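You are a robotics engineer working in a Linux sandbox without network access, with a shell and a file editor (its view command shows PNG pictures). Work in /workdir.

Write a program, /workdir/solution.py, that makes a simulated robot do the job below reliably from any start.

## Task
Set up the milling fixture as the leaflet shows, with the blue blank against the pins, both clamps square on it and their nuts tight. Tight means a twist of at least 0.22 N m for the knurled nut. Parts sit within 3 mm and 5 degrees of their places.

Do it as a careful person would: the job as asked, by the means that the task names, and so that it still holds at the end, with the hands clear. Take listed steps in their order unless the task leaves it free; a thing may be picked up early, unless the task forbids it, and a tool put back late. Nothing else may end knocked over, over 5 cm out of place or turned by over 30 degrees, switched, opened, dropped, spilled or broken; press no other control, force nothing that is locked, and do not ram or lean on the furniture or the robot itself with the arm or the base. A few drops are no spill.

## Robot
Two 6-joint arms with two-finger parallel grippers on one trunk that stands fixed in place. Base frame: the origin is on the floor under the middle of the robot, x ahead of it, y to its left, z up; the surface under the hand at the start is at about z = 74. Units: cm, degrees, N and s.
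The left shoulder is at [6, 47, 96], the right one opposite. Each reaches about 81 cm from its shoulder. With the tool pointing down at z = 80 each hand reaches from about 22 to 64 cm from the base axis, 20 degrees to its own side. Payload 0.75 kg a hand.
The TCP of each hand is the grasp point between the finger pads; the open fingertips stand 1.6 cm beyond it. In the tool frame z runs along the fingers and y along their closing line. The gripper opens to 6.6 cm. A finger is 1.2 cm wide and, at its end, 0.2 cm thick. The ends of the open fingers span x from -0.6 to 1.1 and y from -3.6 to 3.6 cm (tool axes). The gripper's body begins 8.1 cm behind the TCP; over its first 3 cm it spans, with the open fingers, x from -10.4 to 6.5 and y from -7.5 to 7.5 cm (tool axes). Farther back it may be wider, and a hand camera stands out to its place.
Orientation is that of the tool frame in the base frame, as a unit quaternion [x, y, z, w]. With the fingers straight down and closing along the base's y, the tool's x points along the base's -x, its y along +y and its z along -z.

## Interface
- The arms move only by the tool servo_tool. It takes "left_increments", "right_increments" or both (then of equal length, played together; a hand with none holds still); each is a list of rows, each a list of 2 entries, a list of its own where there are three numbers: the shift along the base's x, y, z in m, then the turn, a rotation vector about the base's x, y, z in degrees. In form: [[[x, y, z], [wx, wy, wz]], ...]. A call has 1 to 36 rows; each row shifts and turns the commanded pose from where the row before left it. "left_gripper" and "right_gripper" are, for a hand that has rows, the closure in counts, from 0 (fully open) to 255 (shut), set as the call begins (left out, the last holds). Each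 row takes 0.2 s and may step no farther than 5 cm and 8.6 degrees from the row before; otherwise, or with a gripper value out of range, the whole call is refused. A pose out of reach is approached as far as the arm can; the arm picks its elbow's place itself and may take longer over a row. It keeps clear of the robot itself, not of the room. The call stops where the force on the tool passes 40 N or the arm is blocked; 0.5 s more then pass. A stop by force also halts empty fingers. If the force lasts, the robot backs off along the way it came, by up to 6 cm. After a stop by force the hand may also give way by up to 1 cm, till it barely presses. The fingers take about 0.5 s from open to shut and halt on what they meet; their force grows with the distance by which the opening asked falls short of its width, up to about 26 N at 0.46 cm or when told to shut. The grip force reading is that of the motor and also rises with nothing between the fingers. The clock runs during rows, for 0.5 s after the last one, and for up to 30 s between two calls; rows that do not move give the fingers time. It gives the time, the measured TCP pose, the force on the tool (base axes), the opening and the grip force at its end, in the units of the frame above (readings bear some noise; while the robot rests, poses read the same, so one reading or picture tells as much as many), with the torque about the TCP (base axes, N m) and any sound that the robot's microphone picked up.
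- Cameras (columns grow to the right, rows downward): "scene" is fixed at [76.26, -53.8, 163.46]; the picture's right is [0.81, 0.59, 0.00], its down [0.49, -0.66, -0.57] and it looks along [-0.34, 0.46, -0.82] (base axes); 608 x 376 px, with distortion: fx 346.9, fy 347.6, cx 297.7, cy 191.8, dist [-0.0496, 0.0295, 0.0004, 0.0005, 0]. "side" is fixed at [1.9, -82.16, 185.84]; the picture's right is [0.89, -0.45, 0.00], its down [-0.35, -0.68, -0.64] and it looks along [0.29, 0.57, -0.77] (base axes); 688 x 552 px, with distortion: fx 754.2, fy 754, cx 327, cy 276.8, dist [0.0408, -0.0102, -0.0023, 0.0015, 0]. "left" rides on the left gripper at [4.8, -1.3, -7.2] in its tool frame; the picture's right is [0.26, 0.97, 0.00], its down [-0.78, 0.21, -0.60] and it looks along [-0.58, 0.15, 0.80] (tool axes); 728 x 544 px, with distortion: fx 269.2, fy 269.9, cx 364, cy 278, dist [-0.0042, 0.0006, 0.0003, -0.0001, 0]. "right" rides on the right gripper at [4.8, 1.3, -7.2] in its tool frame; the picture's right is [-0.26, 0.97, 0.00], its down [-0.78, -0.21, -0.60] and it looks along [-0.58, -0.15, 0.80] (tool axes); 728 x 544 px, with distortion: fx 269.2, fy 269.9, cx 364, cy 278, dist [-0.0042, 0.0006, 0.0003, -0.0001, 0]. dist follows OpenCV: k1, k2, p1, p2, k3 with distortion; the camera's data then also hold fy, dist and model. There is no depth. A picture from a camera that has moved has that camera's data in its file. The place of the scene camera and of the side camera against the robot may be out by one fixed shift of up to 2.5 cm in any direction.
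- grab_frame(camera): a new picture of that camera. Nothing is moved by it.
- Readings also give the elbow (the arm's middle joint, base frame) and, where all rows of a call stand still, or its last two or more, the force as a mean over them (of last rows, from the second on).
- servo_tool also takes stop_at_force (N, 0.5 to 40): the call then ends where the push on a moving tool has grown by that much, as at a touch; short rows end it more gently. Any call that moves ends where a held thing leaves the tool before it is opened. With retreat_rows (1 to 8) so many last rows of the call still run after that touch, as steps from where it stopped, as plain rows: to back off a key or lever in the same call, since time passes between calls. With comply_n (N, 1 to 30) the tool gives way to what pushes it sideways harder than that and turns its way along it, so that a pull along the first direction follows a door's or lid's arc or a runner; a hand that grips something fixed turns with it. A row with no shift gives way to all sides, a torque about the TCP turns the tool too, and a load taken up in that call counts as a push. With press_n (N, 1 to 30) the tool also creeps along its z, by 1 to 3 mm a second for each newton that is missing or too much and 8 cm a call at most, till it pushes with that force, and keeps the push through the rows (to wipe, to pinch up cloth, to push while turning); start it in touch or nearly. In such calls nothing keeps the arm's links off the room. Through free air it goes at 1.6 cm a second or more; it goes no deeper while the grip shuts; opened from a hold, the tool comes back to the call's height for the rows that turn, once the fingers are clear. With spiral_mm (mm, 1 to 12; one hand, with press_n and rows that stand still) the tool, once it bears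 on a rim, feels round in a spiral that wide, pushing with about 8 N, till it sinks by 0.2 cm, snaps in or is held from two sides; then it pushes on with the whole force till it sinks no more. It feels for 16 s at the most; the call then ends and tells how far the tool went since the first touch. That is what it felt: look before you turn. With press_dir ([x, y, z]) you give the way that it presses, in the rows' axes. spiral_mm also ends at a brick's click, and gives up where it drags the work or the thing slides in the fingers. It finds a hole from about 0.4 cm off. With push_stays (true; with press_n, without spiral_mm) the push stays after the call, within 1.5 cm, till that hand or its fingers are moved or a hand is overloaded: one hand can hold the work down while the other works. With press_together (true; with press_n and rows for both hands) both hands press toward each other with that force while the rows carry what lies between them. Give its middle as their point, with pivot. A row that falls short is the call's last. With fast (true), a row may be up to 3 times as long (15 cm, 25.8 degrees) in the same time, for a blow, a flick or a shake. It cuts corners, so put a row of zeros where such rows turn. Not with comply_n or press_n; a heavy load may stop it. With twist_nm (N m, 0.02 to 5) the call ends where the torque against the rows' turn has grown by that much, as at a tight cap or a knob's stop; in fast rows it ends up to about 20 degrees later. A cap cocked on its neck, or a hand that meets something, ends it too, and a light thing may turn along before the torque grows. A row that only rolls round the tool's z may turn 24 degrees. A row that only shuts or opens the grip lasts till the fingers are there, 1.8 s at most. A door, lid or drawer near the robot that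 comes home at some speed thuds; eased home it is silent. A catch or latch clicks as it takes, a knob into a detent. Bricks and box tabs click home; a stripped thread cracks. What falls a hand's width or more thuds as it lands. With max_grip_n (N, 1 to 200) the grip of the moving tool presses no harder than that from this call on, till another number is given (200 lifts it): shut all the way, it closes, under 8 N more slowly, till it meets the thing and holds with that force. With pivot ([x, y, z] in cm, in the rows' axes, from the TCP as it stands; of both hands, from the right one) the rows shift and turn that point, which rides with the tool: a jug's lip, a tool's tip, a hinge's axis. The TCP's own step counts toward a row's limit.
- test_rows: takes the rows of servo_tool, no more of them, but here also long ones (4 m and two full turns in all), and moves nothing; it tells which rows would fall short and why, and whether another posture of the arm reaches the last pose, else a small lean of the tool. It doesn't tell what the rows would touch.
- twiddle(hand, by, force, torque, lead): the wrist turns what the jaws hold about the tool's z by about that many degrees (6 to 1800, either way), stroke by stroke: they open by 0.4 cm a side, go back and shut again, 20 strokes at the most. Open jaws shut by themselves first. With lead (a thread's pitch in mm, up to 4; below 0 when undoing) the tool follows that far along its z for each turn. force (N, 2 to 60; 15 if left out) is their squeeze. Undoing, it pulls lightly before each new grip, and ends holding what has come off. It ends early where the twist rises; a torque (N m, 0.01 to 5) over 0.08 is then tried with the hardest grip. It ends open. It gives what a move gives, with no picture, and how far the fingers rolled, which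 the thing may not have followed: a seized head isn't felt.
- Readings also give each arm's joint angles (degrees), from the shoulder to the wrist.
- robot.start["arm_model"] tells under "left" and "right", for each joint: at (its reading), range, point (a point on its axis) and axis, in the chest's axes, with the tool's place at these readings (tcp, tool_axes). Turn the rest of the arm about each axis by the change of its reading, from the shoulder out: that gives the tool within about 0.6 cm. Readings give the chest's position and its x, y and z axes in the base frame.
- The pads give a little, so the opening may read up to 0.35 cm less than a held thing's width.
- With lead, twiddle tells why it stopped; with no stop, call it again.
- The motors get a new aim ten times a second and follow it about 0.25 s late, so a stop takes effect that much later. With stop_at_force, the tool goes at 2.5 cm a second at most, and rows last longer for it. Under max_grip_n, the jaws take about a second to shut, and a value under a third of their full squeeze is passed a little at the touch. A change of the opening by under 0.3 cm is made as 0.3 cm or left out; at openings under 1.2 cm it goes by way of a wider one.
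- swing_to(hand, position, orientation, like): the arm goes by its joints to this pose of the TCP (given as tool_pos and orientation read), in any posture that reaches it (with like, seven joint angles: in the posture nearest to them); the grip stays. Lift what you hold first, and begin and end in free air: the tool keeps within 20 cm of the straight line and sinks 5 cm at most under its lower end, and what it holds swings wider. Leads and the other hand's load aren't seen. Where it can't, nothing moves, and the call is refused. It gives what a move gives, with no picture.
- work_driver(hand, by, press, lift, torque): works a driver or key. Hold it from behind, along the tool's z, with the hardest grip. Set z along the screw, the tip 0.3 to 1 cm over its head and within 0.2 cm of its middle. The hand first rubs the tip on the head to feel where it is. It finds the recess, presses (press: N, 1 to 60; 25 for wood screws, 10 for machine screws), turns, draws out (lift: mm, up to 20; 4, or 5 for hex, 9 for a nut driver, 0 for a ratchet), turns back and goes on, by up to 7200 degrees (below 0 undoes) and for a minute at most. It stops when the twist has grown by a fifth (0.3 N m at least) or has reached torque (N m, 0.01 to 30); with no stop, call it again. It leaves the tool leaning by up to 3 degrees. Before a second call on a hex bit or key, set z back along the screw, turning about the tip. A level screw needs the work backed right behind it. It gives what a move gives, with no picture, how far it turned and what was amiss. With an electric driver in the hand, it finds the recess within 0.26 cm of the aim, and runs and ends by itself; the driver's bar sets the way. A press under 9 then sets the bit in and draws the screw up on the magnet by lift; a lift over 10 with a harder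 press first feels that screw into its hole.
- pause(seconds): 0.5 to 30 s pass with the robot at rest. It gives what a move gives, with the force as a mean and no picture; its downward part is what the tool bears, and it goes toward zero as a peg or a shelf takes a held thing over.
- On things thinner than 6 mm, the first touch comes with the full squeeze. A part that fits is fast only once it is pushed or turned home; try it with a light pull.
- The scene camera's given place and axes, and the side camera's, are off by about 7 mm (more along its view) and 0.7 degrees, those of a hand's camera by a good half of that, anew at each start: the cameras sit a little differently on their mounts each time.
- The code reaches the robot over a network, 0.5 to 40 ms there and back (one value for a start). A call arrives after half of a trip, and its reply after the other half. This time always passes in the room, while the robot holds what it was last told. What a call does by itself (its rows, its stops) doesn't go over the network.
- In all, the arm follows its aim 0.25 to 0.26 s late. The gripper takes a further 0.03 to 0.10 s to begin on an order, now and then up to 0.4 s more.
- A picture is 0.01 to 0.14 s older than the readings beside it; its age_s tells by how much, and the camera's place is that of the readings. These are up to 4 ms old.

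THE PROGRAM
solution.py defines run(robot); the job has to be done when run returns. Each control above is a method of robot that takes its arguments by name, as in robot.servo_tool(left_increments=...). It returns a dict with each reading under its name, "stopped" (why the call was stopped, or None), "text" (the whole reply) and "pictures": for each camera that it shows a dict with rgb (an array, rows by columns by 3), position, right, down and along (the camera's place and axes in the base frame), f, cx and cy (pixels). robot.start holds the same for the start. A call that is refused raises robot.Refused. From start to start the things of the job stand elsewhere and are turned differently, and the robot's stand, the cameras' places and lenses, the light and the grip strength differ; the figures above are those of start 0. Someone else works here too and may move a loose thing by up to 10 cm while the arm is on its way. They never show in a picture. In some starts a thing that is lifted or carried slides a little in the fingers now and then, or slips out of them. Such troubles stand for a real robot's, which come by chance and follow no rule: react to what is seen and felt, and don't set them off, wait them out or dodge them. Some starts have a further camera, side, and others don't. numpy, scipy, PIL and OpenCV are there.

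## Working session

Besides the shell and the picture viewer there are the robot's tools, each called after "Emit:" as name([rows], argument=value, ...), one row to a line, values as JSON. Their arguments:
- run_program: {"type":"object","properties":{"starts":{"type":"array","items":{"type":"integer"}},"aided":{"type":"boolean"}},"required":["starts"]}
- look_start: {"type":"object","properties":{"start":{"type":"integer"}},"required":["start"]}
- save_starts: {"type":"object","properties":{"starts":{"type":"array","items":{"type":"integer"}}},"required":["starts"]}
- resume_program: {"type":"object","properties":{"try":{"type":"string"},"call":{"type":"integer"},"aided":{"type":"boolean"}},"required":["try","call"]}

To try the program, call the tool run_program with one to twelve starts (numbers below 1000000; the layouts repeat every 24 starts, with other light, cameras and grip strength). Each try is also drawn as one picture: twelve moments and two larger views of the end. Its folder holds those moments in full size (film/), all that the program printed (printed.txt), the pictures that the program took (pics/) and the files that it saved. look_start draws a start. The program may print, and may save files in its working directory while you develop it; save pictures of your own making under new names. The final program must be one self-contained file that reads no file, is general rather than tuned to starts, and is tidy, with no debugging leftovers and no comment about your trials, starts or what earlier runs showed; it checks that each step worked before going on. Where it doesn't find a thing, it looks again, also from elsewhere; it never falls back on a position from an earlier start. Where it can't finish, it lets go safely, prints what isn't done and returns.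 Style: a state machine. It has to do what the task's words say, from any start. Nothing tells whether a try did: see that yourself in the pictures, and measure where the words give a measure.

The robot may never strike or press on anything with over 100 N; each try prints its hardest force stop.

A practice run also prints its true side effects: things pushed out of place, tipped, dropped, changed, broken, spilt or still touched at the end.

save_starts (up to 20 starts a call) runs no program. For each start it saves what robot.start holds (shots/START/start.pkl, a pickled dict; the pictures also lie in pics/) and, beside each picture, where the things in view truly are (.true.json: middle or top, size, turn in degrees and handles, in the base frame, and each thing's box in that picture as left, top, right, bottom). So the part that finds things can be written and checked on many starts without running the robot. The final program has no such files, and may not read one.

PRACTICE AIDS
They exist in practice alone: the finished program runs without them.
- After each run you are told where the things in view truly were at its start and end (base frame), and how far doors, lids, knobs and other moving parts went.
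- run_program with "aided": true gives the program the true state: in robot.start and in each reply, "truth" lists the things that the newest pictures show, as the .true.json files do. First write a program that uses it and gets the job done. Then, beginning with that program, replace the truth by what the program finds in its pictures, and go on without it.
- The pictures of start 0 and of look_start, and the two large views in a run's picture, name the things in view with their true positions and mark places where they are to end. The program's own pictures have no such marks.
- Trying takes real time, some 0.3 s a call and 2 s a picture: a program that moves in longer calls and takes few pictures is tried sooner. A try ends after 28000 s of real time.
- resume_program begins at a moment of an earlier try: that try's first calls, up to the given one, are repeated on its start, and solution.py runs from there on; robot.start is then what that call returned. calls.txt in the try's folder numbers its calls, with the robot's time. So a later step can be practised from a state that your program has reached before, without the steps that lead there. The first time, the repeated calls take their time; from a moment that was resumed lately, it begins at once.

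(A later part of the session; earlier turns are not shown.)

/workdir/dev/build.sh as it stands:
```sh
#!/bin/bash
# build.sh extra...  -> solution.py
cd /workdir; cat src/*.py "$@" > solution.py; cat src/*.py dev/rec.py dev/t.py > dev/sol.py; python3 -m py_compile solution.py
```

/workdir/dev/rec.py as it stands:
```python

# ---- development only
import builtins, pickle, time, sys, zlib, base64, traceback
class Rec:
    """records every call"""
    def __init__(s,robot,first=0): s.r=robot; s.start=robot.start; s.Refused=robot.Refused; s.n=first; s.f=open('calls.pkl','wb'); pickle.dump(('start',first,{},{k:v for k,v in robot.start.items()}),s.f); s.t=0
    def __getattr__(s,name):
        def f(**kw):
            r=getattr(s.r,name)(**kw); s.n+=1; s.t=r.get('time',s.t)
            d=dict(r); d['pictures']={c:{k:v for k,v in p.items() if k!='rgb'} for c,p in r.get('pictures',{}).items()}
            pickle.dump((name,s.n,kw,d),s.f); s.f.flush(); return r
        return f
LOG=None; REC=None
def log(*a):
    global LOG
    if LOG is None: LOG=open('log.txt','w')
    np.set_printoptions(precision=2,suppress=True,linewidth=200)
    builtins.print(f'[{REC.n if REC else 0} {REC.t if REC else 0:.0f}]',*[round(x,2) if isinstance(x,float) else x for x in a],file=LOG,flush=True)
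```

Emit:
run_program(starts=[158,130,83,103,110,122], aided=true)

```text
start 158: the program ran to its end; ended at 351 s after 233 calls; force stops 0; side effects: none; picture: runs/060_start158/film.png
truly, at the start (base frame, cm): rest button middle [30.1, -6.4, 75.3], turned 98.0 degrees; rest button middle [35.1, 16.7, 75.3], turned -174.0 degrees; rest button middle [69.0, 26.3, 75.3], turned 180.0 degrees; locating pin middle [67.1, 12.4, 75.8], turned 57.0 degrees; locating pin middle [58.1, 10.2, 75.8], turned 37.0 degrees; locating pin middle [36.6, 8.3, 75.8], turned -13.0 degrees; heel post middle [47.5, 32.2, 75.9], turned -3.0 degrees; heel post middle [49.0, 10.2, 75.9], turned 7.0 degrees; blued blank middle [62.9, -28.8, 74.6], turned -48.0 degrees; strap clamp middle [35.7, -18.4, 74.6], turned 33.0 degrees; thick washer middle [47.8, -26.1, 75.9], turned -93.0 degrees; strap clamp middle [62.0, -15.6, 74.6], turned -6.0 degrees; thick washer middle [47.5, -32.1, 75.9], turned -93.0 degrees; knurled nut middle [47.7, -44.6, 74.8], turned -117.0 degrees; knurled nut middle [60.5, -44.5, 74.8], turned -174.0 degrees; washer board middle [47.6, -29.1, 75.0], turned -93.0 degrees
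truly, at the end (base frame, cm): rest button middle [49.0, -1.0, 76.3], turned 142.0 degrees; rest button middle [47.0, -5.0, 76.3], turned -115.0 degrees; rest button middle [49.0, -9.0, 76.3], turned -166.0 degrees; locating pin middle [45.0, -11.0, 76.8], turned 20.0 degrees; locating pin middle [45.0, 1.0, 76.8], turned 75.0 degrees; locating pin middle [47.0, 3.0, 76.8], turned 15.0 degrees; heel post middle [55.0, -9.0, 76.9], turned -116.0 degrees; heel post middle [55.0, -1.0, 76.9], turned -64.0 degrees; blued blank middle [47.5, -5.2, 78.2], turned 90.0 degrees; strap clamp middle [35.7, -18.4, 74.6], turned 33.0 degrees; thick washer middle [47.8, -26.1, 75.9], turned -93.0 degrees; strap clamp middle [62.0, -15.6, 74.6], turned -6.0 degrees; thick washer middle [47.5, -32.1, 75.9], turned -93.0 degrees; knurled nut middle [47.7, -44.6, 74.8], turned -117.0 degrees; knurled nut middle [60.5, -44.5, 74.8], turned -174.0 degrees; washer board middle [47.6, -29.1, 75.0], turned -93.0 degrees

start 130: the program ran to its end; ended at 402 s after 271 calls; force stops 0; side effects: none; picture: runs/060_start130/film.png
truly, at the start (base frame, cm): rest button middle [67.0, 18.6, 75.3], turned 68.0 degrees; rest button middle [38.1, 24.2, 75.3], turned 52.0 degrees; rest button middle [44.1, 17.2, 75.3], turned 38.0 degrees; locating pin middle [39.3, 30.5, 75.8], turned -154.0 degrees; locating pin middle [59.4, 27.8, 76.6], turned -90.0 degrees; locating pin middle [37.8, 16.8, 75.8], turned 21.0 degrees; heel post middle [61.7, 43.4, 75.9], turned 21.0 degrees; heel post middle [68.2, 10.0, 75.9], turned -45.0 degrees; blued blank middle [66.0, -22.2, 74.6], turned 81.0 degrees; strap clamp middle [51.3, -14.9, 74.6], turned -93.0 degrees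; thick washer middle [41.3, -16.1, 75.9], turned -108.0 degrees; strap clamp middle [55.1, -29.7, 74.6], turned -91.0 degrees; thick washer middle [39.5, -21.9, 75.9], turned -108.0 degrees; knurled nut middle [53.0, -38.3, 74.8], turned -34.0 degrees; knurled nut middle [70.3, -36.9, 74.8], turned 109.0 degrees; washer board middle [40.4, -19.0, 75.0], turned -108.0 degrees
truly, at the end (base frame, cm): rest button middle [52.0, 0.0, 76.3], turned 62.0 degrees; rest button middle [54.0, -4.0, 76.3], turned 130.0 degrees; rest button middle [54.0, 4.0, 76.3], turned 99.0 degrees; locating pin middle [50.0, -6.0, 76.8], turned -105.0 degrees; locating pin middle [50.0, 6.0, 76.8], turned -48.0 degrees; locating pin middle [52.0, 8.0, 76.8], turned 71.0 degrees; heel post middle [60.0, -4.0, 76.9], turned 32.0 degrees; heel post middle [60.0, 4.0, 76.9], turned -75.0 degrees; blued blank middle [52.5, -0.2, 78.2], turned 90.0 degrees; strap clamp middle [51.3, -14.9, 74.6], turned -93.0 degrees; thick washer middle [41.3, -16.1, 75.9], turned -108.0 degrees; strap clamp middle [55.1, -29.7, 74.6], turned -91.0 degrees; thick washer middle [39.5, -21.9, 75.9], turned -108.0 degrees; knurled nut middle [53.0, -38.3, 74.8], turned -34.0 degrees; knurled nut middle [70.3, -36.9, 74.8], turned 109.0 degrees; washer board middle [40.4, -19.0, 75.0], turned -108.0 degrees

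start 83: the program ran to its end; ended at 381 s after 264 calls; force stops 0; side effects: none; picture: runs/060_start83/film.png
truly, at the start (base frame, cm): rest button middle [37.1, 43.4, 75.3], turned 27.0 degrees; rest button middle [37.4, 8.9, 75.3], turned 103.0 degrees; rest button middle [32.6, 34.1, 75.3], turned 72.0 degrees; locating pin middle [75.0, 32.2, 75.8], turned -127.0 degrees; locating pin middle [63.2, 16.4, 75.8], turned -59.0 degrees; locating pin middle [42.0, 16.3, 75.8], turned 37.0 degrees; heel post middle [62.7, 29.5, 75.9], turned -170.0 degrees; heel post middle [37.6, 22.8, 75.9], turned -57.0 degrees; blued blank middle [66.1, -29.3, 74.6], turned -128.0 degrees; strap clamp middle [48.8, -18.4, 74.6], turned -93.0 degrees; thick washer middle [37.8, -17.2, 75.9], turned -100.0 degrees; strap clamp middle [59.6, -16.4, 74.6], turned -93.0 degrees; thick washer middle [36.7, -23.1, 75.9], turned -100.0 degrees; knurled nut middle [38.0, -30.8, 74.8], turned 110.0 degrees; knurled nut middle [48.4, -35.1, 74.8], turned 117.0 degrees; washer board middle [37.3, -20.2, 75.0], turned -100.0 degrees
truly, at the end (base frame, cm): rest button middle [49.0, -4.0, 76.3], turned -78.0 degrees; rest button middle [49.0, 4.0, 76.3], turned 85.0 degrees; rest button middle [47.0, 0.0, 76.3], turned 132.0 degrees; locating pin middle [45.0, -6.0, 76.8], turned -135.0 degrees; locating pin middle [45.0, 6.0, 76.8], turned -15.0 degrees; locating pin middle [47.0, 8.0, 76.8], turned 71.0 degrees; heel post middle [55.0, -4.0, 76.9], turned 135.0 degrees; heel post middle [55.0, 4.0, 76.9], turned -73.0 degrees; blued blank middle [47.5, -0.2, 78.2], turned -90.0 degrees; strap clamp middle [48.8, -18.4, 74.6], turned -93.0 degrees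; thick washer middle [37.8, -17.2, 75.9], turned -100.0 degrees; strap clamp middle [59.6, -16.4, 74.6], turned -93.0 degrees; thick washer middle [36.7, -23.1, 75.9], turned -100.0 degrees; knurled nut middle [38.0, -30.8, 74.8], turned 110.0 degrees; knurled nut middle [48.4, -35.1, 74.8], turned 117.0 degrees; washer board middle [37.3, -20.2, 75.0], turned -100.0 degrees

start 103: the program ran to its end; ended at 400 s after 258 calls; force stops 0; side effects: none; picture: runs/060_start103/film.png
truly, at the start (base frame, cm): rest button middle [34.2, 1.3, 75.3], turned 64.0 degrees; rest button middle [37.6, 38.1, 75.3], turned -153.0 degrees; rest button middle [35.1, 25.9, 75.3], turned 141.0 degrees; locating pin middle [37.5, 29.9, 75.8], turned -72.0 degrees; locating pin middle [33.7, 18.9, 75.8], turned 48.0 degrees; locating pin middle [33.2, 7.3, 75.8], turned 144.0 degrees; heel post middle [35.4, 33.3, 75.9], turned 55.0 degrees; heel post middle [64.7, 14.9, 75.9], turned 84.0 degrees; blued blank middle [70.4, -31.3, 74.6], turned -20.0 degrees; strap clamp middle [57.2, -17.9, 74.6], turned 31.0 degrees; thick washer middle [39.8, -23.1, 75.9], turned -98.0 degrees; strap clamp middle [39.1, -13.6, 74.6], turned -122.0 degrees; thick washer middle [39.0, -29.0, 75.9], turned -98.0 degrees; knurled nut middle [49.9, -42.1, 74.8], turned 52.0 degrees; knurled nut middle [57.3, -26.8, 74.8], turned -63.0 degrees; pin stand middle [49.0, 27.0, 75.1], turned -90.0 degrees
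truly, at the end (base frame, cm): rest button middle [49.0, 4.0, 76.3], turned 113.0 degrees; rest button middle [49.0, -4.0, 76.3], turned -93.0 degrees; rest button middle [47.0, 0.0, 76.3], turned 62.0 degrees; locating pin middle [45.0, -6.0, 76.8], turned -165.0 degrees; locating pin middle [44.9, 6.0, 76.8], turned 165.0 degrees; locating pin middle [47.0, 8.0, 76.8], turned -166.0 degrees; heel post middle [55.0, -4.0, 76.9], turned -63.0 degrees; heel post middle [55.0, 4.0, 76.9], turned 103.0 degrees; blued blank middle [47.5, -0.2, 78.2], turned 90.0 degrees; strap clamp middle [57.2, -17.9, 74.6], turned 31.0 degrees; thick washer middle [39.8, -23.1, 75.9], turned -98.0 degrees; strap clamp middle [39.1, -13.6, 74.6], turned -122.0 degrees; thick washer middle [39.0, -29.0, 75.9], turned -98.0 degrees; knurled nut middle [49.9, -42.1, 74.8], turned 52.0 degrees; knurled nut middle [57.3, -26.8, 74.8], turned -63.0 degrees; washer board middle [39.4, -26.1, 75.0], turned -98.0 degrees

start 110: the program ran to its end; ended at 355 s after 236 calls; force stops 0; side effects: none; picture: runs/060_start110/film.png
truly, at the start (base frame, cm): rest button middle [30.1, -6.4, 75.3], turned 98.0 degrees; rest button middle [35.1, 16.7, 75.3], turned -174.0 degrees; rest button middle [69.0, 26.3, 75.3], turned 180.0 degrees; locating pin middle [67.1, 12.4, 75.8], turned 57.0 degrees; locating pin middle [58.1, 10.2, 75.8], turned 37.0 degrees; locating pin middle [36.6, 8.3, 75.8], turned -13.0 degrees; heel post middle [47.5, 32.2, 75.9], turned -3.0 degrees; heel post middle [49.0, 10.2, 75.9], turned 7.0 degrees; blued blank middle [62.9, -28.8, 74.6], turned -48.0 degrees; strap clamp middle [35.7, -18.4, 74.6], turned 33.0 degrees; thick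 washer middle [47.8, -26.1, 75.9], turned -93.0 degrees; strap clamp middle [62.0, -15.6, 74.6], turned -6.0 degrees; thick washer middle [47.5, -32.1, 75.9], turned -93.0 degrees; knurled nut middle [47.7, -44.6, 74.8], turned -117.0 degrees; knurled nut middle [60.5, -44.5, 74.8], turned -174.0 degrees; washer board middle [47.6, -29.1, 75.0], turned -93.0 degrees
truly, at the end (base frame, cm): rest button middle [49.0, -1.0, 76.3], turned 138.0 degrees; rest button middle [47.0, -5.0, 76.3], turned -113.0 degrees; rest button middle [49.0, -9.0, 76.3], turned -165.0 degrees; locating pin middle [45.0, -11.0, 76.8], turned 44.0 degrees; locating pin middle [45.0, 1.0, 76.8], turned 77.0 degrees; locating pin middle [47.0, 3.0, 76.8], turned 15.0 degrees; heel post middle [55.0, -9.0, 76.9], turned -109.0 degrees; heel post middle [55.0, -1.0, 76.9], turned 16.0 degrees; blued blank middle [47.5, -5.1, 78.2], turned 90.0 degrees; strap clamp middle [35.7, -18.4, 74.6], turned 33.0 degrees; thick washer middle [47.8, -26.1, 75.9], turned -93.0 degrees; strap clamp middle [62.0, -15.6, 74.6], turned -6.0 degrees; thick washer middle [47.5, -32.1, 75.9], turned -93.0 degrees; knurled nut middle [47.7, -44.6, 74.8], turned -117.0 degrees; knurled nut middle [60.5, -44.5, 74.8], turned -174.0 degrees; washer board middle [47.6, -29.1, 75.0], turned -93.0 degrees

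start 122: the program ran to its end; ended at 374 s after 251 calls; force stops 0; side effects: none; picture: runs/060_start122/film.png
truly, at the start (base frame, cm): rest button middle [51.8, 26.4, 75.3], turned 14.0 degrees; rest button middle [33.8, 17.1, 75.3], turned -41.0 degrees; rest button middle [32.7, 52.6, 75.3], turned 5.0 degrees; locating pin middle [30.2, 37.1, 75.8], turned -133.0 degrees; locating pin middle [29.5, 16.1, 75.8], turned 169.0 degrees; locating pin middle [28.7, 23.1, 75.8], turned 28.0 degrees; heel post middle [56.6, 20.7, 75.9], turned 119.0 degrees; heel post middle [26.9, 26.9, 75.9], turned -66.0 degrees; blued blank middle [62.0, -2.4, 74.6], turned -97.0 degrees; strap clamp middle [46.7, -8.7, 74.6], turned 19.0 degrees; thick washer middle [30.6, -15.8, 75.9], turned -56.0 degrees; strap clamp middle [54.6, -19.6, 74.6], turned -9.0 degrees; thick washer middle [33.9, -20.8, 75.9], turned -56.0 degrees; knurled nut middle [43.9, -31.4, 74.8], turned -166.0 degrees; knurled nut middle [60.5, -24.0, 74.8], turned -79.0 degrees; pin stand middle [44.0, 37.0, 75.1], turned -90.0 degrees
truly, at the end (base frame, cm): rest button middle [42.0, 10.0, 76.3], turned -1.0 degrees; rest button middle [44.0, 14.0, 76.3], turned 18.0 degrees; rest button middle [44.0, 6.0, 76.3], turned 35.0 degrees; locating pin middle [40.0, 4.0, 76.8], turned -105.0 degrees; locating pin middle [42.0, 18.0, 76.8], turned -135.0 degrees; locating pin middle [40.0, 16.0, 76.8], turned 146.0 degrees; heel post middle [50.0, 14.0, 76.9], turned 149.0 degrees; heel post middle [50.0, 6.0, 76.9], turned -98.0 degrees; blued blank middle [42.5, 9.9, 78.2], turned -90.0 degrees; strap clamp middle [46.7, -8.7, 74.6], turned 19.0 degrees; thick washer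 middle [30.6, -15.8, 75.9], turned -56.0 degrees; strap clamp middle [54.6, -19.6, 74.6], turned -9.0 degrees; thick washer middle [33.9, -20.8, 75.9], turned -56.0 degrees; knurled nut middle [43.9, -31.4, 74.8], turned -166.0 degrees; knurled nut middle [60.5, -24.0, 74.8], turned -79.0 degrees; pin stand middle [44.0, 37.0, 75.1], turned -90.0 degrees
```

```bash
cd /workdir; grep -h "PLACED. blank\|pushed\|TROUBLE" runs/060_start*/log.txt
```

```text
[224 347] !!! TROUBLE place stopped in row 4 (left hand): the held thing left the tool; the commanded pose is now the measured one
[248 383]  pushed [-0.4 -0.6  0.2] [0.  0.2 0.1] want [-3.   -0.02 -1.  ] F [ 8.5  6.2 -2.5]
[249 385]  pushed [-0.9  1.1  0.7] [ 0.2  0.3 -0.1] want [-3.04  5.98 -2.  ] F [-4.8 -9.   1.2]
[250 387]  pushed [-1.2  1.6  0.8] [0.3 0.4 0. ] want [-3.07  9.98 -2.  ] F [ 0.9 -4.6 -0.8]
[253 390]  pushed [-1.4  0.7 -0.1] [ 0.6  0.5 -0.6] want [-6.02  2.96  0.  ] F [12.3  8.  -3.3]
[257 395]  see PLACED1 blank 0.88 [-1.1 -0.1  0. ] -0.2
[226 339]  pushed [-0.6 -0.9 -0.1] [ 0.1  0.1 -0.1] want [-3.   -0.02 -1.  ] F [ 5.1  2.1 -2.1]
[227 341]  pushed [-0.6  1.6  0.3] [ 0.4  0.2 -0.1] want [-3.04  5.98 -2.  ] F [-1.9 -7.6  1.7]
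[228 343]  pushed [-0.8  2.1  0.4] [ 0.5  0.3 -0.2] want [-3.06  9.98 -2.  ] F [-0.2 -7.8 -2.1]
[231 346]  pushed [-1.1  1.6 -0.1] [ 0.6  0.4 -0.3] want [-6.02  2.96  0.  ] F [10.9  3.5 -2.7]
[235 351]  see PLACED1 blank 0.92 [-1.   0.4  0. ] -0.0
[241 360]  pushed [-0.8  1.6 -0.4] [-0.1  0.1 -0.2] want [-3.  0. -1.] F [ 7.7 -4.2 -1.2]
[242 361]  pushed [-1.1  0.2  0.5] [ 0.  -0.3 -0.2] want [-2.99  6.   -2.  ] F [ 5.4 -7.  -5.6]
[243 363]  pushed [-0.8  0.6 -0.2] [ 0.2 -0.3 -0.2] want [-2.99 10.   -2.  ] F [ 3.  -8.9  4.2]
[246 366]  pushed [-1.2  3.3 -0.8] [0.4 0.4 0. ] want [-6.    3.01  0.  ] F [10.4 -6.8 -4.1]
[250 370]  see PLACED1 blank 0.92 [-0.7  0.8  0. ] -0.2
[261 385]  pushed [-0.4 -1.5  0.4] [ 0.2  0.1 -0.2] want [-3.   -0.02 -1.  ] F [ 2.8  0.9 -2.1]
[262 387]  pushed [-0.4  0.6  0.3] [ 0.3  0.2 -0.2] want [-3.05  5.98 -2.  ] F [ 0.4 -4.2  2.8]
[263 389]  pushed [-0.5  2.4  0.6] [ 0.5  0.3 -0.2] want [-3.08  9.98 -2.  ] F [-1.9 -7.8  2.2]
[266 392]  pushed [-1.   1.8  2.5] [0.5 0.2 0.2] want [-6.02  2.95  0.  ] F [14.   7.3 -2.2]
[270 397]  see PLACED1 blank 0.90 [-0.9 -0.4  0. ] -0.2
[223 335]  pushed [-0.3 -0.9 -0.6] [ 0.   0.3 -0.1] want [-3.   -0.02 -1.  ] F [ 8.1  3.8 -0.3]
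[224 337]  pushed [-0.6  1.5 -0.1] [ 0.3  0.3 -0.1] want [-3.03  5.98 -2.  ] F [-3.9 -7.5 -0.3]
[225 339]  pushed [-1.   2.8 -0.4] [ 0.6  0.2 -0.1] want [-3.05  9.98 -2.  ] F [ 9.9  3.1 -4.4]
[228 343]  pushed [-1.6  1.5  0.9] [ 0.7  0.4 -0.3] want [-6.02  2.97  0.  ] F [10.8  4.7 -2.5]
[232 346]  see PLACED1 blank 0.92 [-0.9 -0.5  0. ] 0.2
[254 364]  pushed [-0.8 -1.3  0.1] [ 0.   0.1 -0.1] want [-3.   -0.01 -1.  ] F [ 7.2  5.3 -2. ]
[255 366]  pushed [-0.9  0.3  0.1] [ 0.4  0.4 -0.3] want [-3.03  5.99 -2.  ] F [-2.9 -8.3  1.7]
[256 368]  pushed [-0.8  1.6  0.2] [ 0.5  0.3 -0.2] want [-3.05  9.99 -2.  ] F [ 2.2 -4.3  0.2]
[259 372]  pushed [-1.6  1.8  2.1] [ 0.7  0.2 -0.5] want [-6.01  2.97  0.  ] F [10.8  6.4 -3.9]
[263 376]  see PLACED1 blank 0.84 [-1.1 -0.1  0. ] -0.1
```

```bash
cd /workdir; bash dev/build.sh dev/rec.py dev/t.py; cd dev; python3 dry.py 013_start0 2>&1 | tail -3; cd ..; bash dev/build.sh; diff /tmp/final_054.py solution.py; cp solution.py /tmp/final_061.py; cp -r src /tmp/src_061
```

```text
013_start0 15s sim 576 buR25 buR18 buL45(5) piR18 piL18 piL45 poR18 poR18 blR25 clR10 clR0 waR0 waR0 nuR0 [r308] nuR0 [r308]
1844,1845c1844,1847
<         for push in ([-play - 0.8, 0.6, 0], [-0.1, 0, 0]):
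<             arm.line(shifted(centred, axes @ push), 0.5, free=False)
---
>         arm.push(shifted(centred, axes @ [-play, 0.2, 0]), axes @ [-6, 3, 0])
>         # The finger comes off the blank before it goes back along it, or it would draw the blank off the end pin.
>         for back in ([-play / 2, 0.7, 0], [-0.1, 0, 0]):
>             arm.line(shifted(centred, axes @ back), 0.5, free=False)
```

Emit:
run_program(starts=[168,169,170,171,172,173,174,175,176,177,178,179])

```text
start 168: the program ran to its end; ended at 950 s after 569 calls; force stops 0; side effects: none; picture: runs/061_start168/film.png
truly, at the start (base frame, cm): rest button middle [33.8, 24.9, 75.3], turned 109.0 degrees; rest button middle [44.2, 5.4, 75.3], turned -99.0 degrees; rest button middle [30.9, -4.8, 75.3], turned -134.0 degrees; locating pin middle [48.7, 27.2, 75.8], turned 154.0 degrees; locating pin middle [30.6, 9.5, 75.8], turned 146.0 degrees; locating pin middle [33.1, 14.4, 75.8], turned 162.0 degrees; heel post middle [56.3, -9.9, 75.9], turned 8.0 degrees; heel post middle [31.3, 1.6, 75.9], turned 142.0 degrees; blued blank middle [68.9, -28.2, 74.6], turned 173.0 degrees; strap clamp middle [55.8, -29.5, 74.6], turned 166.0 degrees; thick washer middle [29.6, -23.8, 75.9], turned -94.0 degrees; strap clamp middle [47.1, -34.1, 74.6], turned 88.0 degrees; thick washer middle [29.2, -29.8, 75.9], turned -94.0 degrees; knurled nut middle [37.1, -31.9, 74.8], turned -145.0 degrees; knurled nut middle [47.6, -48.0, 74.8], turned -4.0 degrees; washer board middle [29.4, -26.8, 75.0], turned -94.0 degrees
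truly, at the end (base frame, cm): rest button middle [44.0, -14.0, 76.3], turned 19.0 degrees; rest button middle [44.0, -6.0, 76.3], turned -144.0 degrees; rest button middle [42.0, -10.0, 76.3], turned -119.0 degrees; locating pin middle [40.0, -16.0, 76.8], turned 45.0 degrees; locating pin middle [42.0, -2.0, 76.8], turned 134.0 degrees; locating pin middle [40.0, -4.0, 76.8], turned 57.0 degrees; heel post middle [50.0, -6.0, 76.9], turned -20.0 degrees; heel post middle [50.0, -14.0, 76.9], turned 78.0 degrees; blued blank middle [42.6, -10.2, 78.2], turned -90.0 degrees; strap clamp middle [47.2, -6.0, 79.4], turned -90.0 degrees; thick washer middle [46.0, -6.1, 80.2], turned 176.0 degrees; strap clamp middle [47.2, -14.1, 79.4], turned -90.0 degrees; thick washer middle [46.0, -14.1, 80.2], turned -79.0 degrees; knurled nut middle [46.0, -6.0, 81.2], turned 152.0 degrees; knurled nut middle [46.0, -14.0, 81.2], turned -20.0 degrees; washer board middle [29.4, -26.8, 75.0], turned -94.0 degrees

start 169: the program ran to its end; ended at 1110 s after 750 calls; force stops 0; side effects: none; picture: runs/061_start169/film.png
truly, at the start (base frame, cm): rest button middle [47.6, 15.6, 75.3], turned -57.0 degrees; rest button middle [43.9, 4.2, 75.3], turned -64.0 degrees; rest button middle [43.9, -3.4, 75.3], turned 7.0 degrees; locating pin middle [43.9, 35.9, 75.8], turned 137.0 degrees; locating pin middle [40.6, 17.8, 75.8], turned 178.0 degrees; locating pin middle [52.4, 16.6, 75.8], turned 46.0 degrees; heel post middle [65.0, 26.0, 75.9], turned -45.0 degrees; heel post middle [68.1, 13.8, 75.9], turned 102.0 degrees; blued blank middle [70.3, -40.3, 74.6], turned 76.0 degrees; strap clamp middle [54.8, -16.2, 74.6], turned 75.0 degrees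; thick washer middle [44.9, -24.1, 75.9], turned -86.0 degrees; strap clamp middle [59.1, -30.9, 74.6], turned -13.0 degrees; thick washer middle [45.3, -30.1, 75.9], turned -86.0 degrees; knurled nut middle [45.2, -42.2, 74.8], turned 112.0 degrees; knurled nut middle [51.7, -33.0, 74.8], turned -16.0 degrees; washer board middle [45.1, -27.1, 75.0], turned -86.0 degrees
truly, at the end (base frame, cm): rest button middle [54.0, 4.0, 76.3], turned -36.0 degrees; rest button middle [52.0, 0.0, 76.3], turned 3.0 degrees; locating pin middle [50.0, -6.0, 76.8], turned 45.0 degrees; locating pin middle [50.0, 6.0, 76.8], turned -165.0 degrees; locating pin middle [52.0, 8.0, 76.8], turned 21.0 degrees; heel post middle [60.0, -4.0, 76.9], turned -14.0 degrees; heel post middle [60.0, 4.0, 76.9], turned 51.0 degrees; blued blank middle [52.5, -0.3, 78.2], turned 90.0 degrees; strap clamp middle [57.2, 4.0, 79.4], turned -90.0 degrees; thick washer middle [56.0, 3.9, 80.2], turned 20.0 degrees; strap clamp middle [57.1, -4.1, 79.4], turned -90.0 degrees; thick washer middle [56.0, -4.1, 80.2], turned 19.0 degrees; knurled nut middle [56.0, -4.0, 81.2], turned 41.0 degrees; knurled nut middle [56.0, 4.0, 81.2], turned -102.0 degrees; washer board middle [45.0, -27.2, 75.0], turned -86.0 degrees; pin stand middle [54.0, 27.0, 75.1], turned -90.0 degrees

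start 170: the program ran to its end; ended at 755 s after 381 calls; force stops 0; side effects: none; picture: runs/061_start170/film.png
truly, at the start (base frame, cm): rest button middle [51.8, 26.4, 75.3], turned 14.0 degrees; rest button middle [33.8, 17.1, 75.3], turned -41.0 degrees; rest button middle [32.7, 52.6, 75.3], turned 5.0 degrees; locating pin middle [30.2, 37.1, 75.8], turned -133.0 degrees; locating pin middle [29.5, 16.1, 75.8], turned 169.0 degrees; locating pin middle [28.7, 23.1, 75.8], turned 28.0 degrees; heel post middle [56.6, 20.7, 75.9], turned 119.0 degrees; heel post middle [26.9, 26.9, 75.9], turned -66.0 degrees; blued blank middle [62.0, -2.4, 74.6], turned -97.0 degrees; strap clamp middle [46.7, -8.7, 74.6], turned 19.0 degrees; thick washer middle [30.6, -15.8, 75.9], turned -56.0 degrees; strap clamp middle [54.6, -19.6, 74.6], turned -9.0 degrees; thick washer middle [33.9, -20.8, 75.9], turned -56.0 degrees; knurled nut middle [43.9, -31.4, 74.8], turned -166.0 degrees; knurled nut middle [60.5, -24.0, 74.8], turned -79.0 degrees; pin stand middle [44.0, 37.0, 75.1], turned -90.0 degrees
truly, at the end (base frame, cm): rest button middle [42.0, 10.0, 76.3], turned -1.0 degrees; rest button middle [44.0, 14.0, 76.3], turned 14.0 degrees; rest button middle [31.2, 61.6, 74.7], turned 10.0 degrees; locating pin middle [30.2, 37.1, 75.8], turned -133.0 degrees; locating pin middle [29.5, 16.1, 75.8], turned 169.0 degrees; locating pin middle [28.7, 23.1, 75.8], turned 28.0 degrees; heel post middle [56.6, 20.7, 75.9], turned 119.0 degrees; heel post middle [26.9, 26.9, 75.9], turned -66.0 degrees; blued blank middle [62.0, -2.4, 74.6], turned -97.0 degrees; strap clamp middle [46.7, -8.7, 74.6], turned 19.0 degrees; thick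 washer middle [30.6, -15.8, 75.9], turned -56.0 degrees; strap clamp middle [54.6, -19.6, 74.6], turned -9.0 degrees; thick washer middle [33.9, -20.8, 75.9], turned -56.0 degrees; knurled nut middle [43.9, -31.4, 74.8], turned -166.0 degrees; knurled nut middle [60.5, -24.0, 74.8], turned -79.0 degrees; pin stand middle [44.0, 37.0, 75.1], turned -90.0 degrees
search: no button is to be seen
choose: no hand can get at the button
search: no button is to be seen
choose: no hand can get at the button
choose: no hand can get at the button
not done: a button is not in its place
not done: a pin is not in its place
not done: a pin is not in its place
not done: a pin is not in its place
not done: a post is not in its place
not done: a post is not in its place
not done: a blank is not in its place
not done: a clamp is not in its place
not done: a clamp is not in its place
not done: a washer is not in its place
not done: a washer is not in its place
not done: a nut is not in its place
not done: a nut is not in its place

start 171: the program ran to its end; ended at 1096 s after 644 calls; force stops 0; side effects: none; picture: runs/061_start171/film.png
truly, at the start (base frame, cm): rest button middle [54.5, 31.4, 75.3], turned -118.0 degrees; rest button middle [28.9, 3.8, 75.3], turned -70.0 degrees; rest button middle [32.6, 12.1, 75.3], turned 59.0 degrees; locating pin middle [53.6, 44.8, 75.8], turned 129.0 degrees; locating pin middle [41.5, 38.0, 76.6], turned -105.0 degrees; locating pin middle [29.9, 37.1, 74.7], turned -106.0 degrees; heel post middle [31.6, 23.8, 75.9], turned -135.0 degrees; heel post middle [56.0, 21.1, 75.9], turned -37.0 degrees; blued blank middle [59.9, -21.4, 74.6], turned -162.0 degrees; strap clamp middle [50.9, -7.6, 74.6],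 turned -86.0 degrees; thick washer middle [35.5, -17.6, 75.9], turned -104.0 degrees; strap clamp middle [45.0, -14.1, 74.6], turned -111.0 degrees; thick washer middle [34.1, -23.5, 75.9], turned -104.0 degrees; knurled nut middle [46.2, -24.9, 74.8], turned 75.0 degrees; knurled nut middle [42.6, -34.6, 74.8], turned -151.0 degrees; pin stand middle [41.5, 38.0, 75.1], turned -105.0 degrees
truly, at the end (base frame, cm): rest button middle [44.0, 14.0, 76.3], turned 43.0 degrees; locating pin middle [40.0, 16.0, 76.8], turned 105.0 degrees; locating pin middle [42.0, 18.0, 76.8], turned -165.0 degrees; locating pin middle [40.0, 4.0, 76.8], turned 135.0 degrees; heel post middle [50.0, 6.0, 76.9], turned -150.0 degrees; heel post middle [50.0, 14.0, 76.9], turned -9.0 degrees; blued blank middle [42.6, 9.9, 78.2], turned -90.0 degrees; strap clamp middle [47.1, 14.0, 79.4], turned -89.0 degrees; thick washer middle [46.0, 13.9, 80.2], turned 166.0 degrees; strap clamp middle [47.2, 5.9, 79.4], turned -89.0 degrees; thick washer middle [46.0, 5.9, 80.2], turned -131.0 degrees; knurled nut middle [46.0, 14.0, 81.2], turned -7.0 degrees; knurled nut middle [46.0, 6.0, 81.2], turned 138.0 degrees; pin stand middle [41.5, 38.1, 75.1], turned -105.0 degrees; washer board middle [34.7, -20.5, 75.0], turned -104.0 degrees
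place: stopped in row 3 (left hand): the held thing left the tool; the commanded pose is now the measured one

start 172: the program ran to its end; ended at 1406 s after 891 calls; force stops 0; side effects: none; picture: runs/061_start172/film.png
truly, at the start (base frame, cm): rest button middle [42.7, 40.0, 75.3], turned -101.0 degrees; rest button middle [64.8, 27.5, 75.3], turned 104.0 degrees; rest button middle [38.6, 36.8, 75.3], turned 110.0 degrees; locating pin middle [38.7, 28.8, 74.7], turned 84.0 degrees; locating pin middle [41.9, 16.0, 75.8], turned 126.0 degrees; locating pin middle [57.2, 17.2, 75.8], turned -119.0 degrees; heel post middle [33.9, 29.8, 75.9], turned -85.0 degrees; heel post middle [38.5, -0.6, 75.9], turned 49.0 degrees; blued blank middle [64.0, -19.1, 74.6], turned 74.0 degrees; strap clamp middle [44.7, -16.9, 74.6], turned 72.0 degrees; thick washer middle [38.5, -26.5, 75.9], turned -120.0 degrees; strap clamp middle [54.3, -25.9, 74.6], turned -179.0 degrees; thick washer middle [35.6, -31.8, 75.9], turned -120.0 degrees; knurled nut middle [45.9, -35.9, 74.8], turned -150.0 degrees; knurled nut middle [56.4, -37.3, 74.8], turned -152.0 degrees; washer board middle [37.0, -29.1, 75.0], turned -120.0 degrees
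truly, at the end (base frame, cm): rest button middle [49.0, -4.0, 76.3], turned -167.0 degrees; rest button middle [49.0, 4.0, 76.3], turned 89.0 degrees; rest button middle [47.0, 0.0, 76.3], turned 6.0 degrees; locating pin middle [45.0, -6.0, 76.8], turned -159.0 degrees; locating pin middle [47.0, 8.0, 76.8], turned 165.0 degrees; locating pin middle [45.0, 6.0, 76.8], turned -75.0 degrees; heel post middle [55.0, -4.0, 76.9], turned -85.0 degrees; heel post middle [55.0, 4.0, 76.9], turned 64.0 degrees; blued blank middle [47.6, -0.2, 78.2], turned 90.0 degrees; strap clamp middle [52.2, 3.9, 79.4], turned -89.0 degrees; thick washer middle [51.0, 3.9, 80.2], turned -149.0 degrees; strap clamp middle [52.1, -4.0, 79.4], turned -89.0 degrees; thick washer middle [51.0, -4.1, 80.2], turned 151.0 degrees; knurled nut middle [51.0, 4.0, 81.2], turned 127.0 degrees; knurled nut middle [51.0, -4.0, 81.2], turned -172.0 degrees; washer board middle [37.2, -29.1, 75.0], turned -120.0 degrees
search: no pin is to be seen
check: the clamp does not sit in its place

start 173: the program ran to its end; ended at 1013 s after 603 calls; force stops 0; side effects: none; picture: runs/061_start173/film.png
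truly, at the start (base frame, cm): rest button middle [63.6, 18.3, 75.3], turned -66.0 degrees; rest button middle [59.9, 18.8, 75.3], turned 62.0 degrees; rest button middle [55.3, 33.1, 75.3], turned -153.0 degrees; locating pin middle [56.0, 29.3, 75.8], turned -157.0 degrees; locating pin middle [44.0, 37.0, 76.6], turned -90.0 degrees; locating pin middle [30.1, 23.0, 75.8], turned -179.0 degrees; heel post middle [54.2, 23.1, 75.9], turned 124.0 degrees; heel post middle [32.6, 36.5, 75.9], turned -76.0 degrees; blued blank middle [61.1, -14.7, 74.6], turned 119.0 degrees; strap clamp middle [44.7, -7.5, 74.6], turned 79.0 degrees; thick washer middle [34.7, -15.6, 75.9], turned -104.0 degrees; strap clamp middle [44.1, -16.9, 74.6], turned -109.0 degrees; thick washer middle [33.2, -21.4, 75.9], turned -104.0 degrees; knurled nut middle [47.7, -31.8, 74.8], turned -80.0 degrees; knurled nut middle [45.5, -23.2, 74.8], turned -119.0 degrees; washer board middle [33.9, -18.5, 75.0], turned -104.0 degrees
truly, at the end (base frame, cm): rest button middle [42.0, 10.0, 76.3], turned -40.0 degrees; rest button middle [44.0, 14.0, 76.3], turned 76.0 degrees; rest button middle [44.0, 6.0, 76.3], turned -136.0 degrees; locating pin middle [40.0, 16.0, 76.8], turned -135.0 degrees; locating pin middle [40.0, 4.0, 76.8], turned 175.0 degrees; locating pin middle [42.0, 18.0, 76.8], turned 75.0 degrees; heel post middle [50.0, 14.0, 76.9], turned 95.0 degrees; heel post middle [50.0, 6.0, 76.9], turned -136.0 degrees; blued blank middle [42.6, 9.9, 78.2], turned 90.0 degrees; strap clamp middle [47.1, 14.0, 79.4], turned -89.0 degrees; thick washer middle [45.9, 13.9, 80.2], turned -29.0 degrees; strap clamp middle [47.2, 5.9, 79.4], turned -89.0 degrees; thick washer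 middle [46.0, 5.9, 80.2], turned -179.0 degrees; knurled nut middle [46.0, 6.0, 81.2], turned -139.0 degrees; knurled nut middle [46.0, 14.0, 81.2], turned -39.0 degrees; pin stand middle [44.0, 37.0, 75.1], turned -90.0 degrees

start 174: the program ran to its end; ended at 1028 s after 588 calls; force stops 0; side effects: none; picture: runs/061_start174/film.png
truly, at the start (base frame, cm): rest button middle [42.0, -2.0, 76.3], turned -127.0 degrees; rest button middle [33.4, 16.3, 75.3], turned 149.0 degrees; rest button middle [56.6, -16.9, 74.7], turned -101.0 degrees; locating pin middle [45.0, 29.2, 75.8], turned -171.0 degrees; locating pin middle [29.5, 16.7, 75.8], turned -23.0 degrees; locating pin middle [39.3, 7.0, 75.8], turned 169.0 degrees; heel post middle [58.2, -3.2, 75.9], turned -11.0 degrees; heel post middle [53.2, 6.9, 75.9], turned -71.0 degrees; blued blank middle [68.0, -28.0, 74.6], turned -7.0 degrees; strap clamp middle [49.0, -28.7, 74.6], turned 153.0 degrees; thick washer middle [38.3, -35.2, 75.9], turned -103.0 degrees; strap clamp middle [47.3, -41.0, 74.6], turned 45.0 degrees; thick washer middle [37.0, -41.1, 75.9], turned -103.0 degrees; knurled nut middle [36.8, -50.4, 74.8], turned -121.0 degrees; knurled nut middle [63.3, -48.9, 74.8], turned 72.0 degrees; washer board middle [37.6, -38.1, 75.0], turned -103.0 degrees
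truly, at the end (base frame, cm): rest button middle [44.0, -6.0, 76.3], turned -136.0 degrees; rest button middle [42.0, -10.0, 76.3], turned -165.0 degrees; rest button middle [44.0, -14.0, 76.3], turned -135.0 degrees; locating pin middle [40.0, -16.0, 76.8], turned 75.0 degrees; locating pin middle [40.0, -4.0, 76.8], turned -135.0 degrees; locating pin middle [42.0, -2.0, 76.8], turned 135.0 degrees; heel post middle [50.0, -6.0, 76.9], turned 48.0 degrees; heel post middle [50.0, -14.0, 76.9], turned -17.0 degrees; blued blank middle [42.6, -10.2, 78.2], turned 90.0 degrees; strap clamp middle [47.1, -6.1, 79.4], turned -89.0 degrees; thick washer middle [46.0, -6.0, 80.2], turned -180.0 degrees; strap clamp middle [47.3, -14.0, 79.4], turned -89.0 degrees; thick washer middle [46.0, -14.1, 80.2], turned -71.0 degrees; knurled nut middle [46.0, -6.0, 81.2], turned 179.0 degrees; knurled nut middle [46.0, -14.0, 81.2], turned 72.0 degrees; washer board middle [37.5, -38.1, 75.0], turned -102.0 degrees

start 175: the program ran to its end; ended at 1119 s after 688 calls; force stops 0; side effects: none; picture: runs/061_start175/film.png
truly, at the start (base frame, cm): rest button middle [34.2, 1.3, 75.3], turned 64.0 degrees; rest button middle [37.6, 38.1, 75.3], turned -153.0 degrees; rest button middle [35.1, 25.9, 75.3], turned 141.0 degrees; locating pin middle [37.5, 29.9, 75.8], turned -72.0 degrees; locating pin middle [33.7, 18.9, 75.8], turned 48.0 degrees; locating pin middle [33.2, 7.3, 75.8], turned 144.0 degrees; heel post middle [35.4, 33.3, 75.9], turned 55.0 degrees; heel post middle [64.7, 14.9, 75.9], turned 84.0 degrees; blued blank middle [70.4, -31.3, 74.6], turned -20.0 degrees; strap clamp middle [57.2, -17.9, 74.6], turned 31.0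 degrees; thick washer middle [39.8, -23.1, 75.9], turned -98.0 degrees; strap clamp middle [39.1, -13.6, 74.6], turned -122.0 degrees; thick washer middle [39.0, -29.0, 75.9], turned -98.0 degrees; knurled nut middle [49.9, -42.1, 74.8], turned 52.0 degrees; knurled nut middle [57.3, -26.8, 74.8], turned -63.0 degrees; pin stand middle [49.0, 27.0, 75.1], turned -90.0 degrees
truly, at the end (base frame, cm): rest button middle [49.0, 4.0, 76.3], turned 105.0 degrees; rest button middle [49.0, -4.0, 76.3], turned -93.0 degrees; rest button middle [47.0, 0.0, 76.3], turned 63.0 degrees; locating pin middle [45.0, -6.0, 76.8], turned -165.0 degrees; locating pin middle [45.0, 6.0, 76.8], turned 165.0 degrees; locating pin middle [47.0, 8.1, 76.8], turned -165.0 degrees; heel post middle [55.0, -4.0, 76.9], turned -64.0 degrees; heel post middle [55.0, 4.0, 76.9], turned 133.0 degrees; blued blank middle [47.6, -0.1, 78.2], turned 90.0 degrees; strap clamp middle [52.1, -3.9, 79.4], turned -89.0 degrees; thick washer middle [51.0, 4.0, 80.2], turned -134.0 degrees; strap clamp middle [52.0, 4.0, 79.4], turned -90.0 degrees; thick washer middle [51.0, -4.1, 80.2], turned -36.0 degrees; knurled nut middle [51.0, -4.0, 81.2], turned 13.0 degrees; knurled nut middle [51.0, 4.0, 81.2], turned -44.0 degrees; washer board middle [39.4, -26.1, 75.0], turned -98.0 degrees

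start 176: the program ran to its end; ended at 1026 s after 588 calls; force stops 0; side effects: none; picture: runs/061_start176/film.png
truly, at the start (base frame, cm): rest button middle [35.8, 12.6, 75.3], turned 128.0 degrees; rest button middle [27.2, 15.2, 75.3], turned 39.0 degrees; rest button middle [32.5, 44.7, 75.3], turned 87.0 degrees; locating pin middle [31.2, 34.9, 75.8], turned -108.0 degrees; locating pin middle [30.1, 28.5, 75.8], turned 177.0 degrees; locating pin middle [45.4, 26.0, 75.8], turned 144.0 degrees; heel post middle [32.8, 22.7, 75.9], turned -132.0 degrees; heel post middle [27.9, 47.2, 75.9], turned -113.0 degrees; blued blank middle [65.2, -10.9, 74.6], turned 99.0 degrees; strap clamp middle [42.1, -7.2, 74.6], turned -97.0 degrees; thick washer middle [38.1, -16.0, 75.9], turned -98.0 degrees; strap clamp middle [47.8, -17.9, 74.6], turned 25.0 degrees; thick washer middle [37.3, -21.9, 75.9], turned -98.0 degrees; knurled nut middle [31.0, -20.2, 74.8], turned -84.0 degrees; knurled nut middle [47.3, -27.5, 74.8], turned -17.0 degrees; washer board middle [37.7, -19.0, 75.0], turned -98.0 degrees
truly, at the end (base frame, cm): rest button middle [44.0, 14.0, 76.3], turned 112.0 degrees; rest button middle [42.0, 10.0, 76.3], turned 59.0 degrees; rest button middle [44.0, 6.0, 76.3], turned 135.0 degrees; locating pin middle [40.0, 4.0, 76.8], turned 146.0 degrees; locating pin middle [40.0, 16.0, 76.8], turned 151.0 degrees; locating pin middle [42.0, 18.0, 76.8], turned 45.0 degrees; heel post middle [50.0, 14.0, 76.9], turned -27.0 degrees; heel post middle [50.0, 6.0, 76.9], turned 138.0 degrees; blued blank middle [42.6, 9.9, 78.2], turned 90.0 degrees; strap clamp middle [47.3, 13.9, 79.4], turned -90.0 degrees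; strap clamp middle [47.1, 6.0, 79.4], turned -89.0 degrees; thick washer middle [46.0, 5.9, 80.2], turned 8.0 degrees; knurled nut middle [46.0, 14.0, 81.2], turned -5.0 degrees; knurled nut middle [46.0, 6.0, 81.2], turned -78.0 degrees; pin stand middle [44.0, 37.0, 75.1], turned -90.0 degrees; washer board middle [37.7, -19.0, 75.0], turned -98.0 degrees

start 177: the program ran to its end; ended at 519 s after 265 calls; force stops 0; side effects: none; picture: runs/061_start177/film.png
truly, at the start (base frame, cm): rest button middle [33.8, 22.8, 75.3], turned -6.0 degrees; rest button middle [32.2, 7.3, 75.3], turned 178.0 degrees; rest button middle [57.9, 6.8, 75.3], turned 44.0 degrees; locating pin middle [59.5, 13.5, 75.8], turned 144.0 degrees; locating pin middle [45.4, 17.8, 76.6], turned -98.0 degrees; locating pin middle [33.7, -0.8, 75.8], turned -104.0 degrees; heel post middle [29.0, 9.4, 75.9], turned -75.0 degrees; heel post middle [30.1, -2.1, 75.9], turned -107.0 degrees; blued blank middle [55.0, -39.5, 74.6], turned 65.0 degrees; strap clamp middle [44.0, -28.2, 74.6], turned 102.0 degrees; thick washer middle [30.1, -35.0, 75.9], turned -68.0 degrees; strap clamp middle [41.2, -36.5, 74.6], turned 165.0 degrees; thick washer middle [32.4, -40.5, 75.9], turned -68.0 degrees; knurled nut middle [35.5, -52.7, 74.8], turned -107.0 degrees; knurled nut middle [41.1, -48.6, 74.8], turned 176.0 degrees; pin stand middle [45.4, 17.8, 75.1], turned -98.0 degrees
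truly, at the end (base frame, cm): rest button middle [42.0, -10.0, 76.3], turned -79.0 degrees; rest button middle [44.0, -6.0, 76.3], turned 106.0 degrees; rest button middle [57.0, -0.2, 74.7], turned -6.0 degrees; locating pin middle [59.5, 13.5, 75.8], turned 144.0 degrees; locating pin middle [45.4, 17.8, 76.6], turned -98.0 degrees; locating pin middle [33.7, -0.8, 75.8], turned -104.0 degrees; heel post middle [29.0, 9.4, 75.9], turned -75.0 degrees; heel post middle [30.1, -2.1, 75.9], turned -107.0 degrees; blued blank middle [55.0, -39.5, 74.6], turned 65.0 degrees; strap clamp middle [44.0, -28.2, 74.6], turned 102.0 degrees; thick washer middle [30.1, -35.0, 75.9], turned -68.0 degrees; strap clamp middle [41.2, -36.5, 74.6], turned 165.0 degrees; thick washer middle [32.4, -40.5, 75.9], turned -68.0 degrees; knurled nut middle [35.5, -52.7, 74.8], turned -107.0 degrees; knurled nut middle [41.1, -48.6, 74.8], turned 176.0 degrees; washer board middle [31.2, -37.8, 75.0], turned -68.0 degrees
choose: no hand can get at the button
choose: no hand can get at the button
choose: no hand can get at the button
choose: no hand can get at the button
search: no button is to be seen
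not done: a button is not in its place
not done: a pin is not in its place
not done: a pin is not in its place
not done: a pin is not in its place
not done: a post is not in its place
not done: a post is not in its place
not done: a blank is not in its place
not done: a clamp is not in its place
not done: a clamp is not in its place
not done: a washer is not in its place
not done: a washer is not in its place
not done: a nut is not in its place
not done: a nut is not in its place

start 178: the program ran to its end; ended at 1258 s after 802 calls; force stops 0; side effects: none; picture: runs/061_start178/film.png
truly, at the start (base frame, cm): rest button middle [67.0, 18.6, 75.3], turned 68.0 degrees; rest button middle [38.1, 24.2, 75.3], turned 52.0 degrees; rest button middle [44.1, 17.2, 75.3], turned 38.0 degrees; locating pin middle [39.3, 30.5, 75.8], turned -154.0 degrees; locating pin middle [59.4, 27.8, 76.6], turned -90.0 degrees; locating pin middle [37.8, 16.8, 75.8], turned 21.0 degrees; heel post middle [61.7, 43.4, 75.9], turned 21.0 degrees; heel post middle [68.2, 10.0, 75.9], turned -45.0 degrees; blued blank middle [66.0, -22.2, 74.6], turned 81.0 degrees; strap clamp middle [51.3, -14.9, 74.6], turned -93.0 degrees; thick washer middle [41.3, -16.1, 75.9], turned -108.0 degrees; strap clamp middle [55.1, -29.7, 74.6], turned -91.0 degrees; thick washer middle [39.5, -21.9, 75.9], turned -108.0 degrees; knurled nut middle [53.0, -38.3, 74.8], turned -34.0 degrees; knurled nut middle [70.3, -36.9, 74.8], turned 109.0 degrees; washer board middle [40.4, -19.0, 75.0], turned -108.0 degrees
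truly, at the end (base frame, cm): rest button middle [52.0, 0.0, 76.3], turned 32.0 degrees; rest button middle [54.0, -4.0, 76.3], turned -44.0 degrees; rest button middle [54.0, 4.0, 76.3], turned 105.0 degrees; locating pin middle [50.0, -6.0, 76.8], turned -105.0 degrees; locating pin middle [50.0, 6.0, 76.8], turned -51.0 degrees; locating pin middle [52.0, 8.0, 76.8], turned 75.0 degrees; heel post middle [60.0, -4.0, 76.9], turned 42.0 degrees; heel post middle [60.0, 4.0, 76.9], turned -74.0 degrees; blued blank middle [52.6, -0.2, 78.2], turned 90.0 degrees; strap clamp middle [57.2, 4.0, 79.4], turned -89.0 degrees; thick washer middle [55.9, 4.0, 80.2], turned -3.0 degrees; strap clamp middle [57.1, -4.1, 79.4], turned -89.0 degrees; thick washer middle [56.0, -4.1, 80.2], turned -167.0 degrees; knurled nut middle [56.0, 4.0, 81.2], turned 28.0 degrees; knurled nut middle [56.0, -4.0, 81.2], turned 100.0 degrees; washer board middle [40.4, -19.0, 75.0], turned -108.0 degrees
place: the washer has turned in the fingers

start 179: the program ran to its end; ended at 1046 s after 653 calls; force stops 0; side effects: none; picture: runs/061_start179/film.png
truly, at the start (base frame, cm): rest button middle [37.1, 43.4, 75.3], turned 27.0 degrees; rest button middle [37.4, 8.9, 75.3], turned 103.0 degrees; rest button middle [32.6, 34.1, 75.3], turned 72.0 degrees; locating pin middle [75.0, 32.2, 75.8], turned -127.0 degrees; locating pin middle [63.2, 16.4, 75.8], turned -59.0 degrees; locating pin middle [42.0, 16.3, 75.8], turned 37.0 degrees; heel post middle [62.7, 29.5, 75.9], turned -170.0 degrees; heel post middle [37.6, 22.8, 75.9], turned -57.0 degrees; blued blank middle [66.1, -29.3, 74.6], turned -128.0 degrees; strap clamp middle [48.8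, -18.4, 74.6], turned -93.0 degrees; thick washer middle [37.8, -17.2, 75.9], turned -100.0 degrees; strap clamp middle [59.6, -16.4, 74.6], turned -93.0 degrees; thick washer middle [36.7, -23.1, 75.9], turned -100.0 degrees; knurled nut middle [38.0, -30.8, 74.8], turned 110.0 degrees; knurled nut middle [48.4, -35.1, 74.8], turned 117.0 degrees; washer board middle [37.3, -20.2, 75.0], turned -100.0 degrees
truly, at the end (base frame, cm): rest button middle [49.0, -4.0, 76.3], turned -65.0 degrees; rest button middle [49.0, 4.0, 76.3], turned 88.0 degrees; rest button middle [47.0, 0.0, 76.3], turned 132.0 degrees; locating pin middle [45.0, -6.0, 76.8], turned -135.0 degrees; locating pin middle [45.0, 6.0, 76.8], turned -15.0 degrees; locating pin middle [47.0, 8.0, 76.8], turned 75.0 degrees; heel post middle [55.0, -4.0, 76.9], turned 134.0 degrees; heel post middle [55.0, 4.0, 76.9], turned -73.0 degrees; blued blank middle [47.6, -0.2, 78.2], turned -90.0 degrees; strap clamp middle [52.1, -4.0, 79.4], turned -89.0 degrees; thick washer middle [51.0, 3.9, 80.2], turned 140.0 degrees; strap clamp middle [52.3, 4.0, 79.4], turned -89.0 degrees; thick washer middle [51.0, -4.1, 80.2], turned -174.0 degrees; knurled nut middle [51.0, 4.0, 81.2], turned 6.0 degrees; knurled nut middle [51.0, -4.0, 81.2], turned 50.0 degrees; washer board middle [37.2, -20.2, 75.0], turned -100.0 degrees
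```

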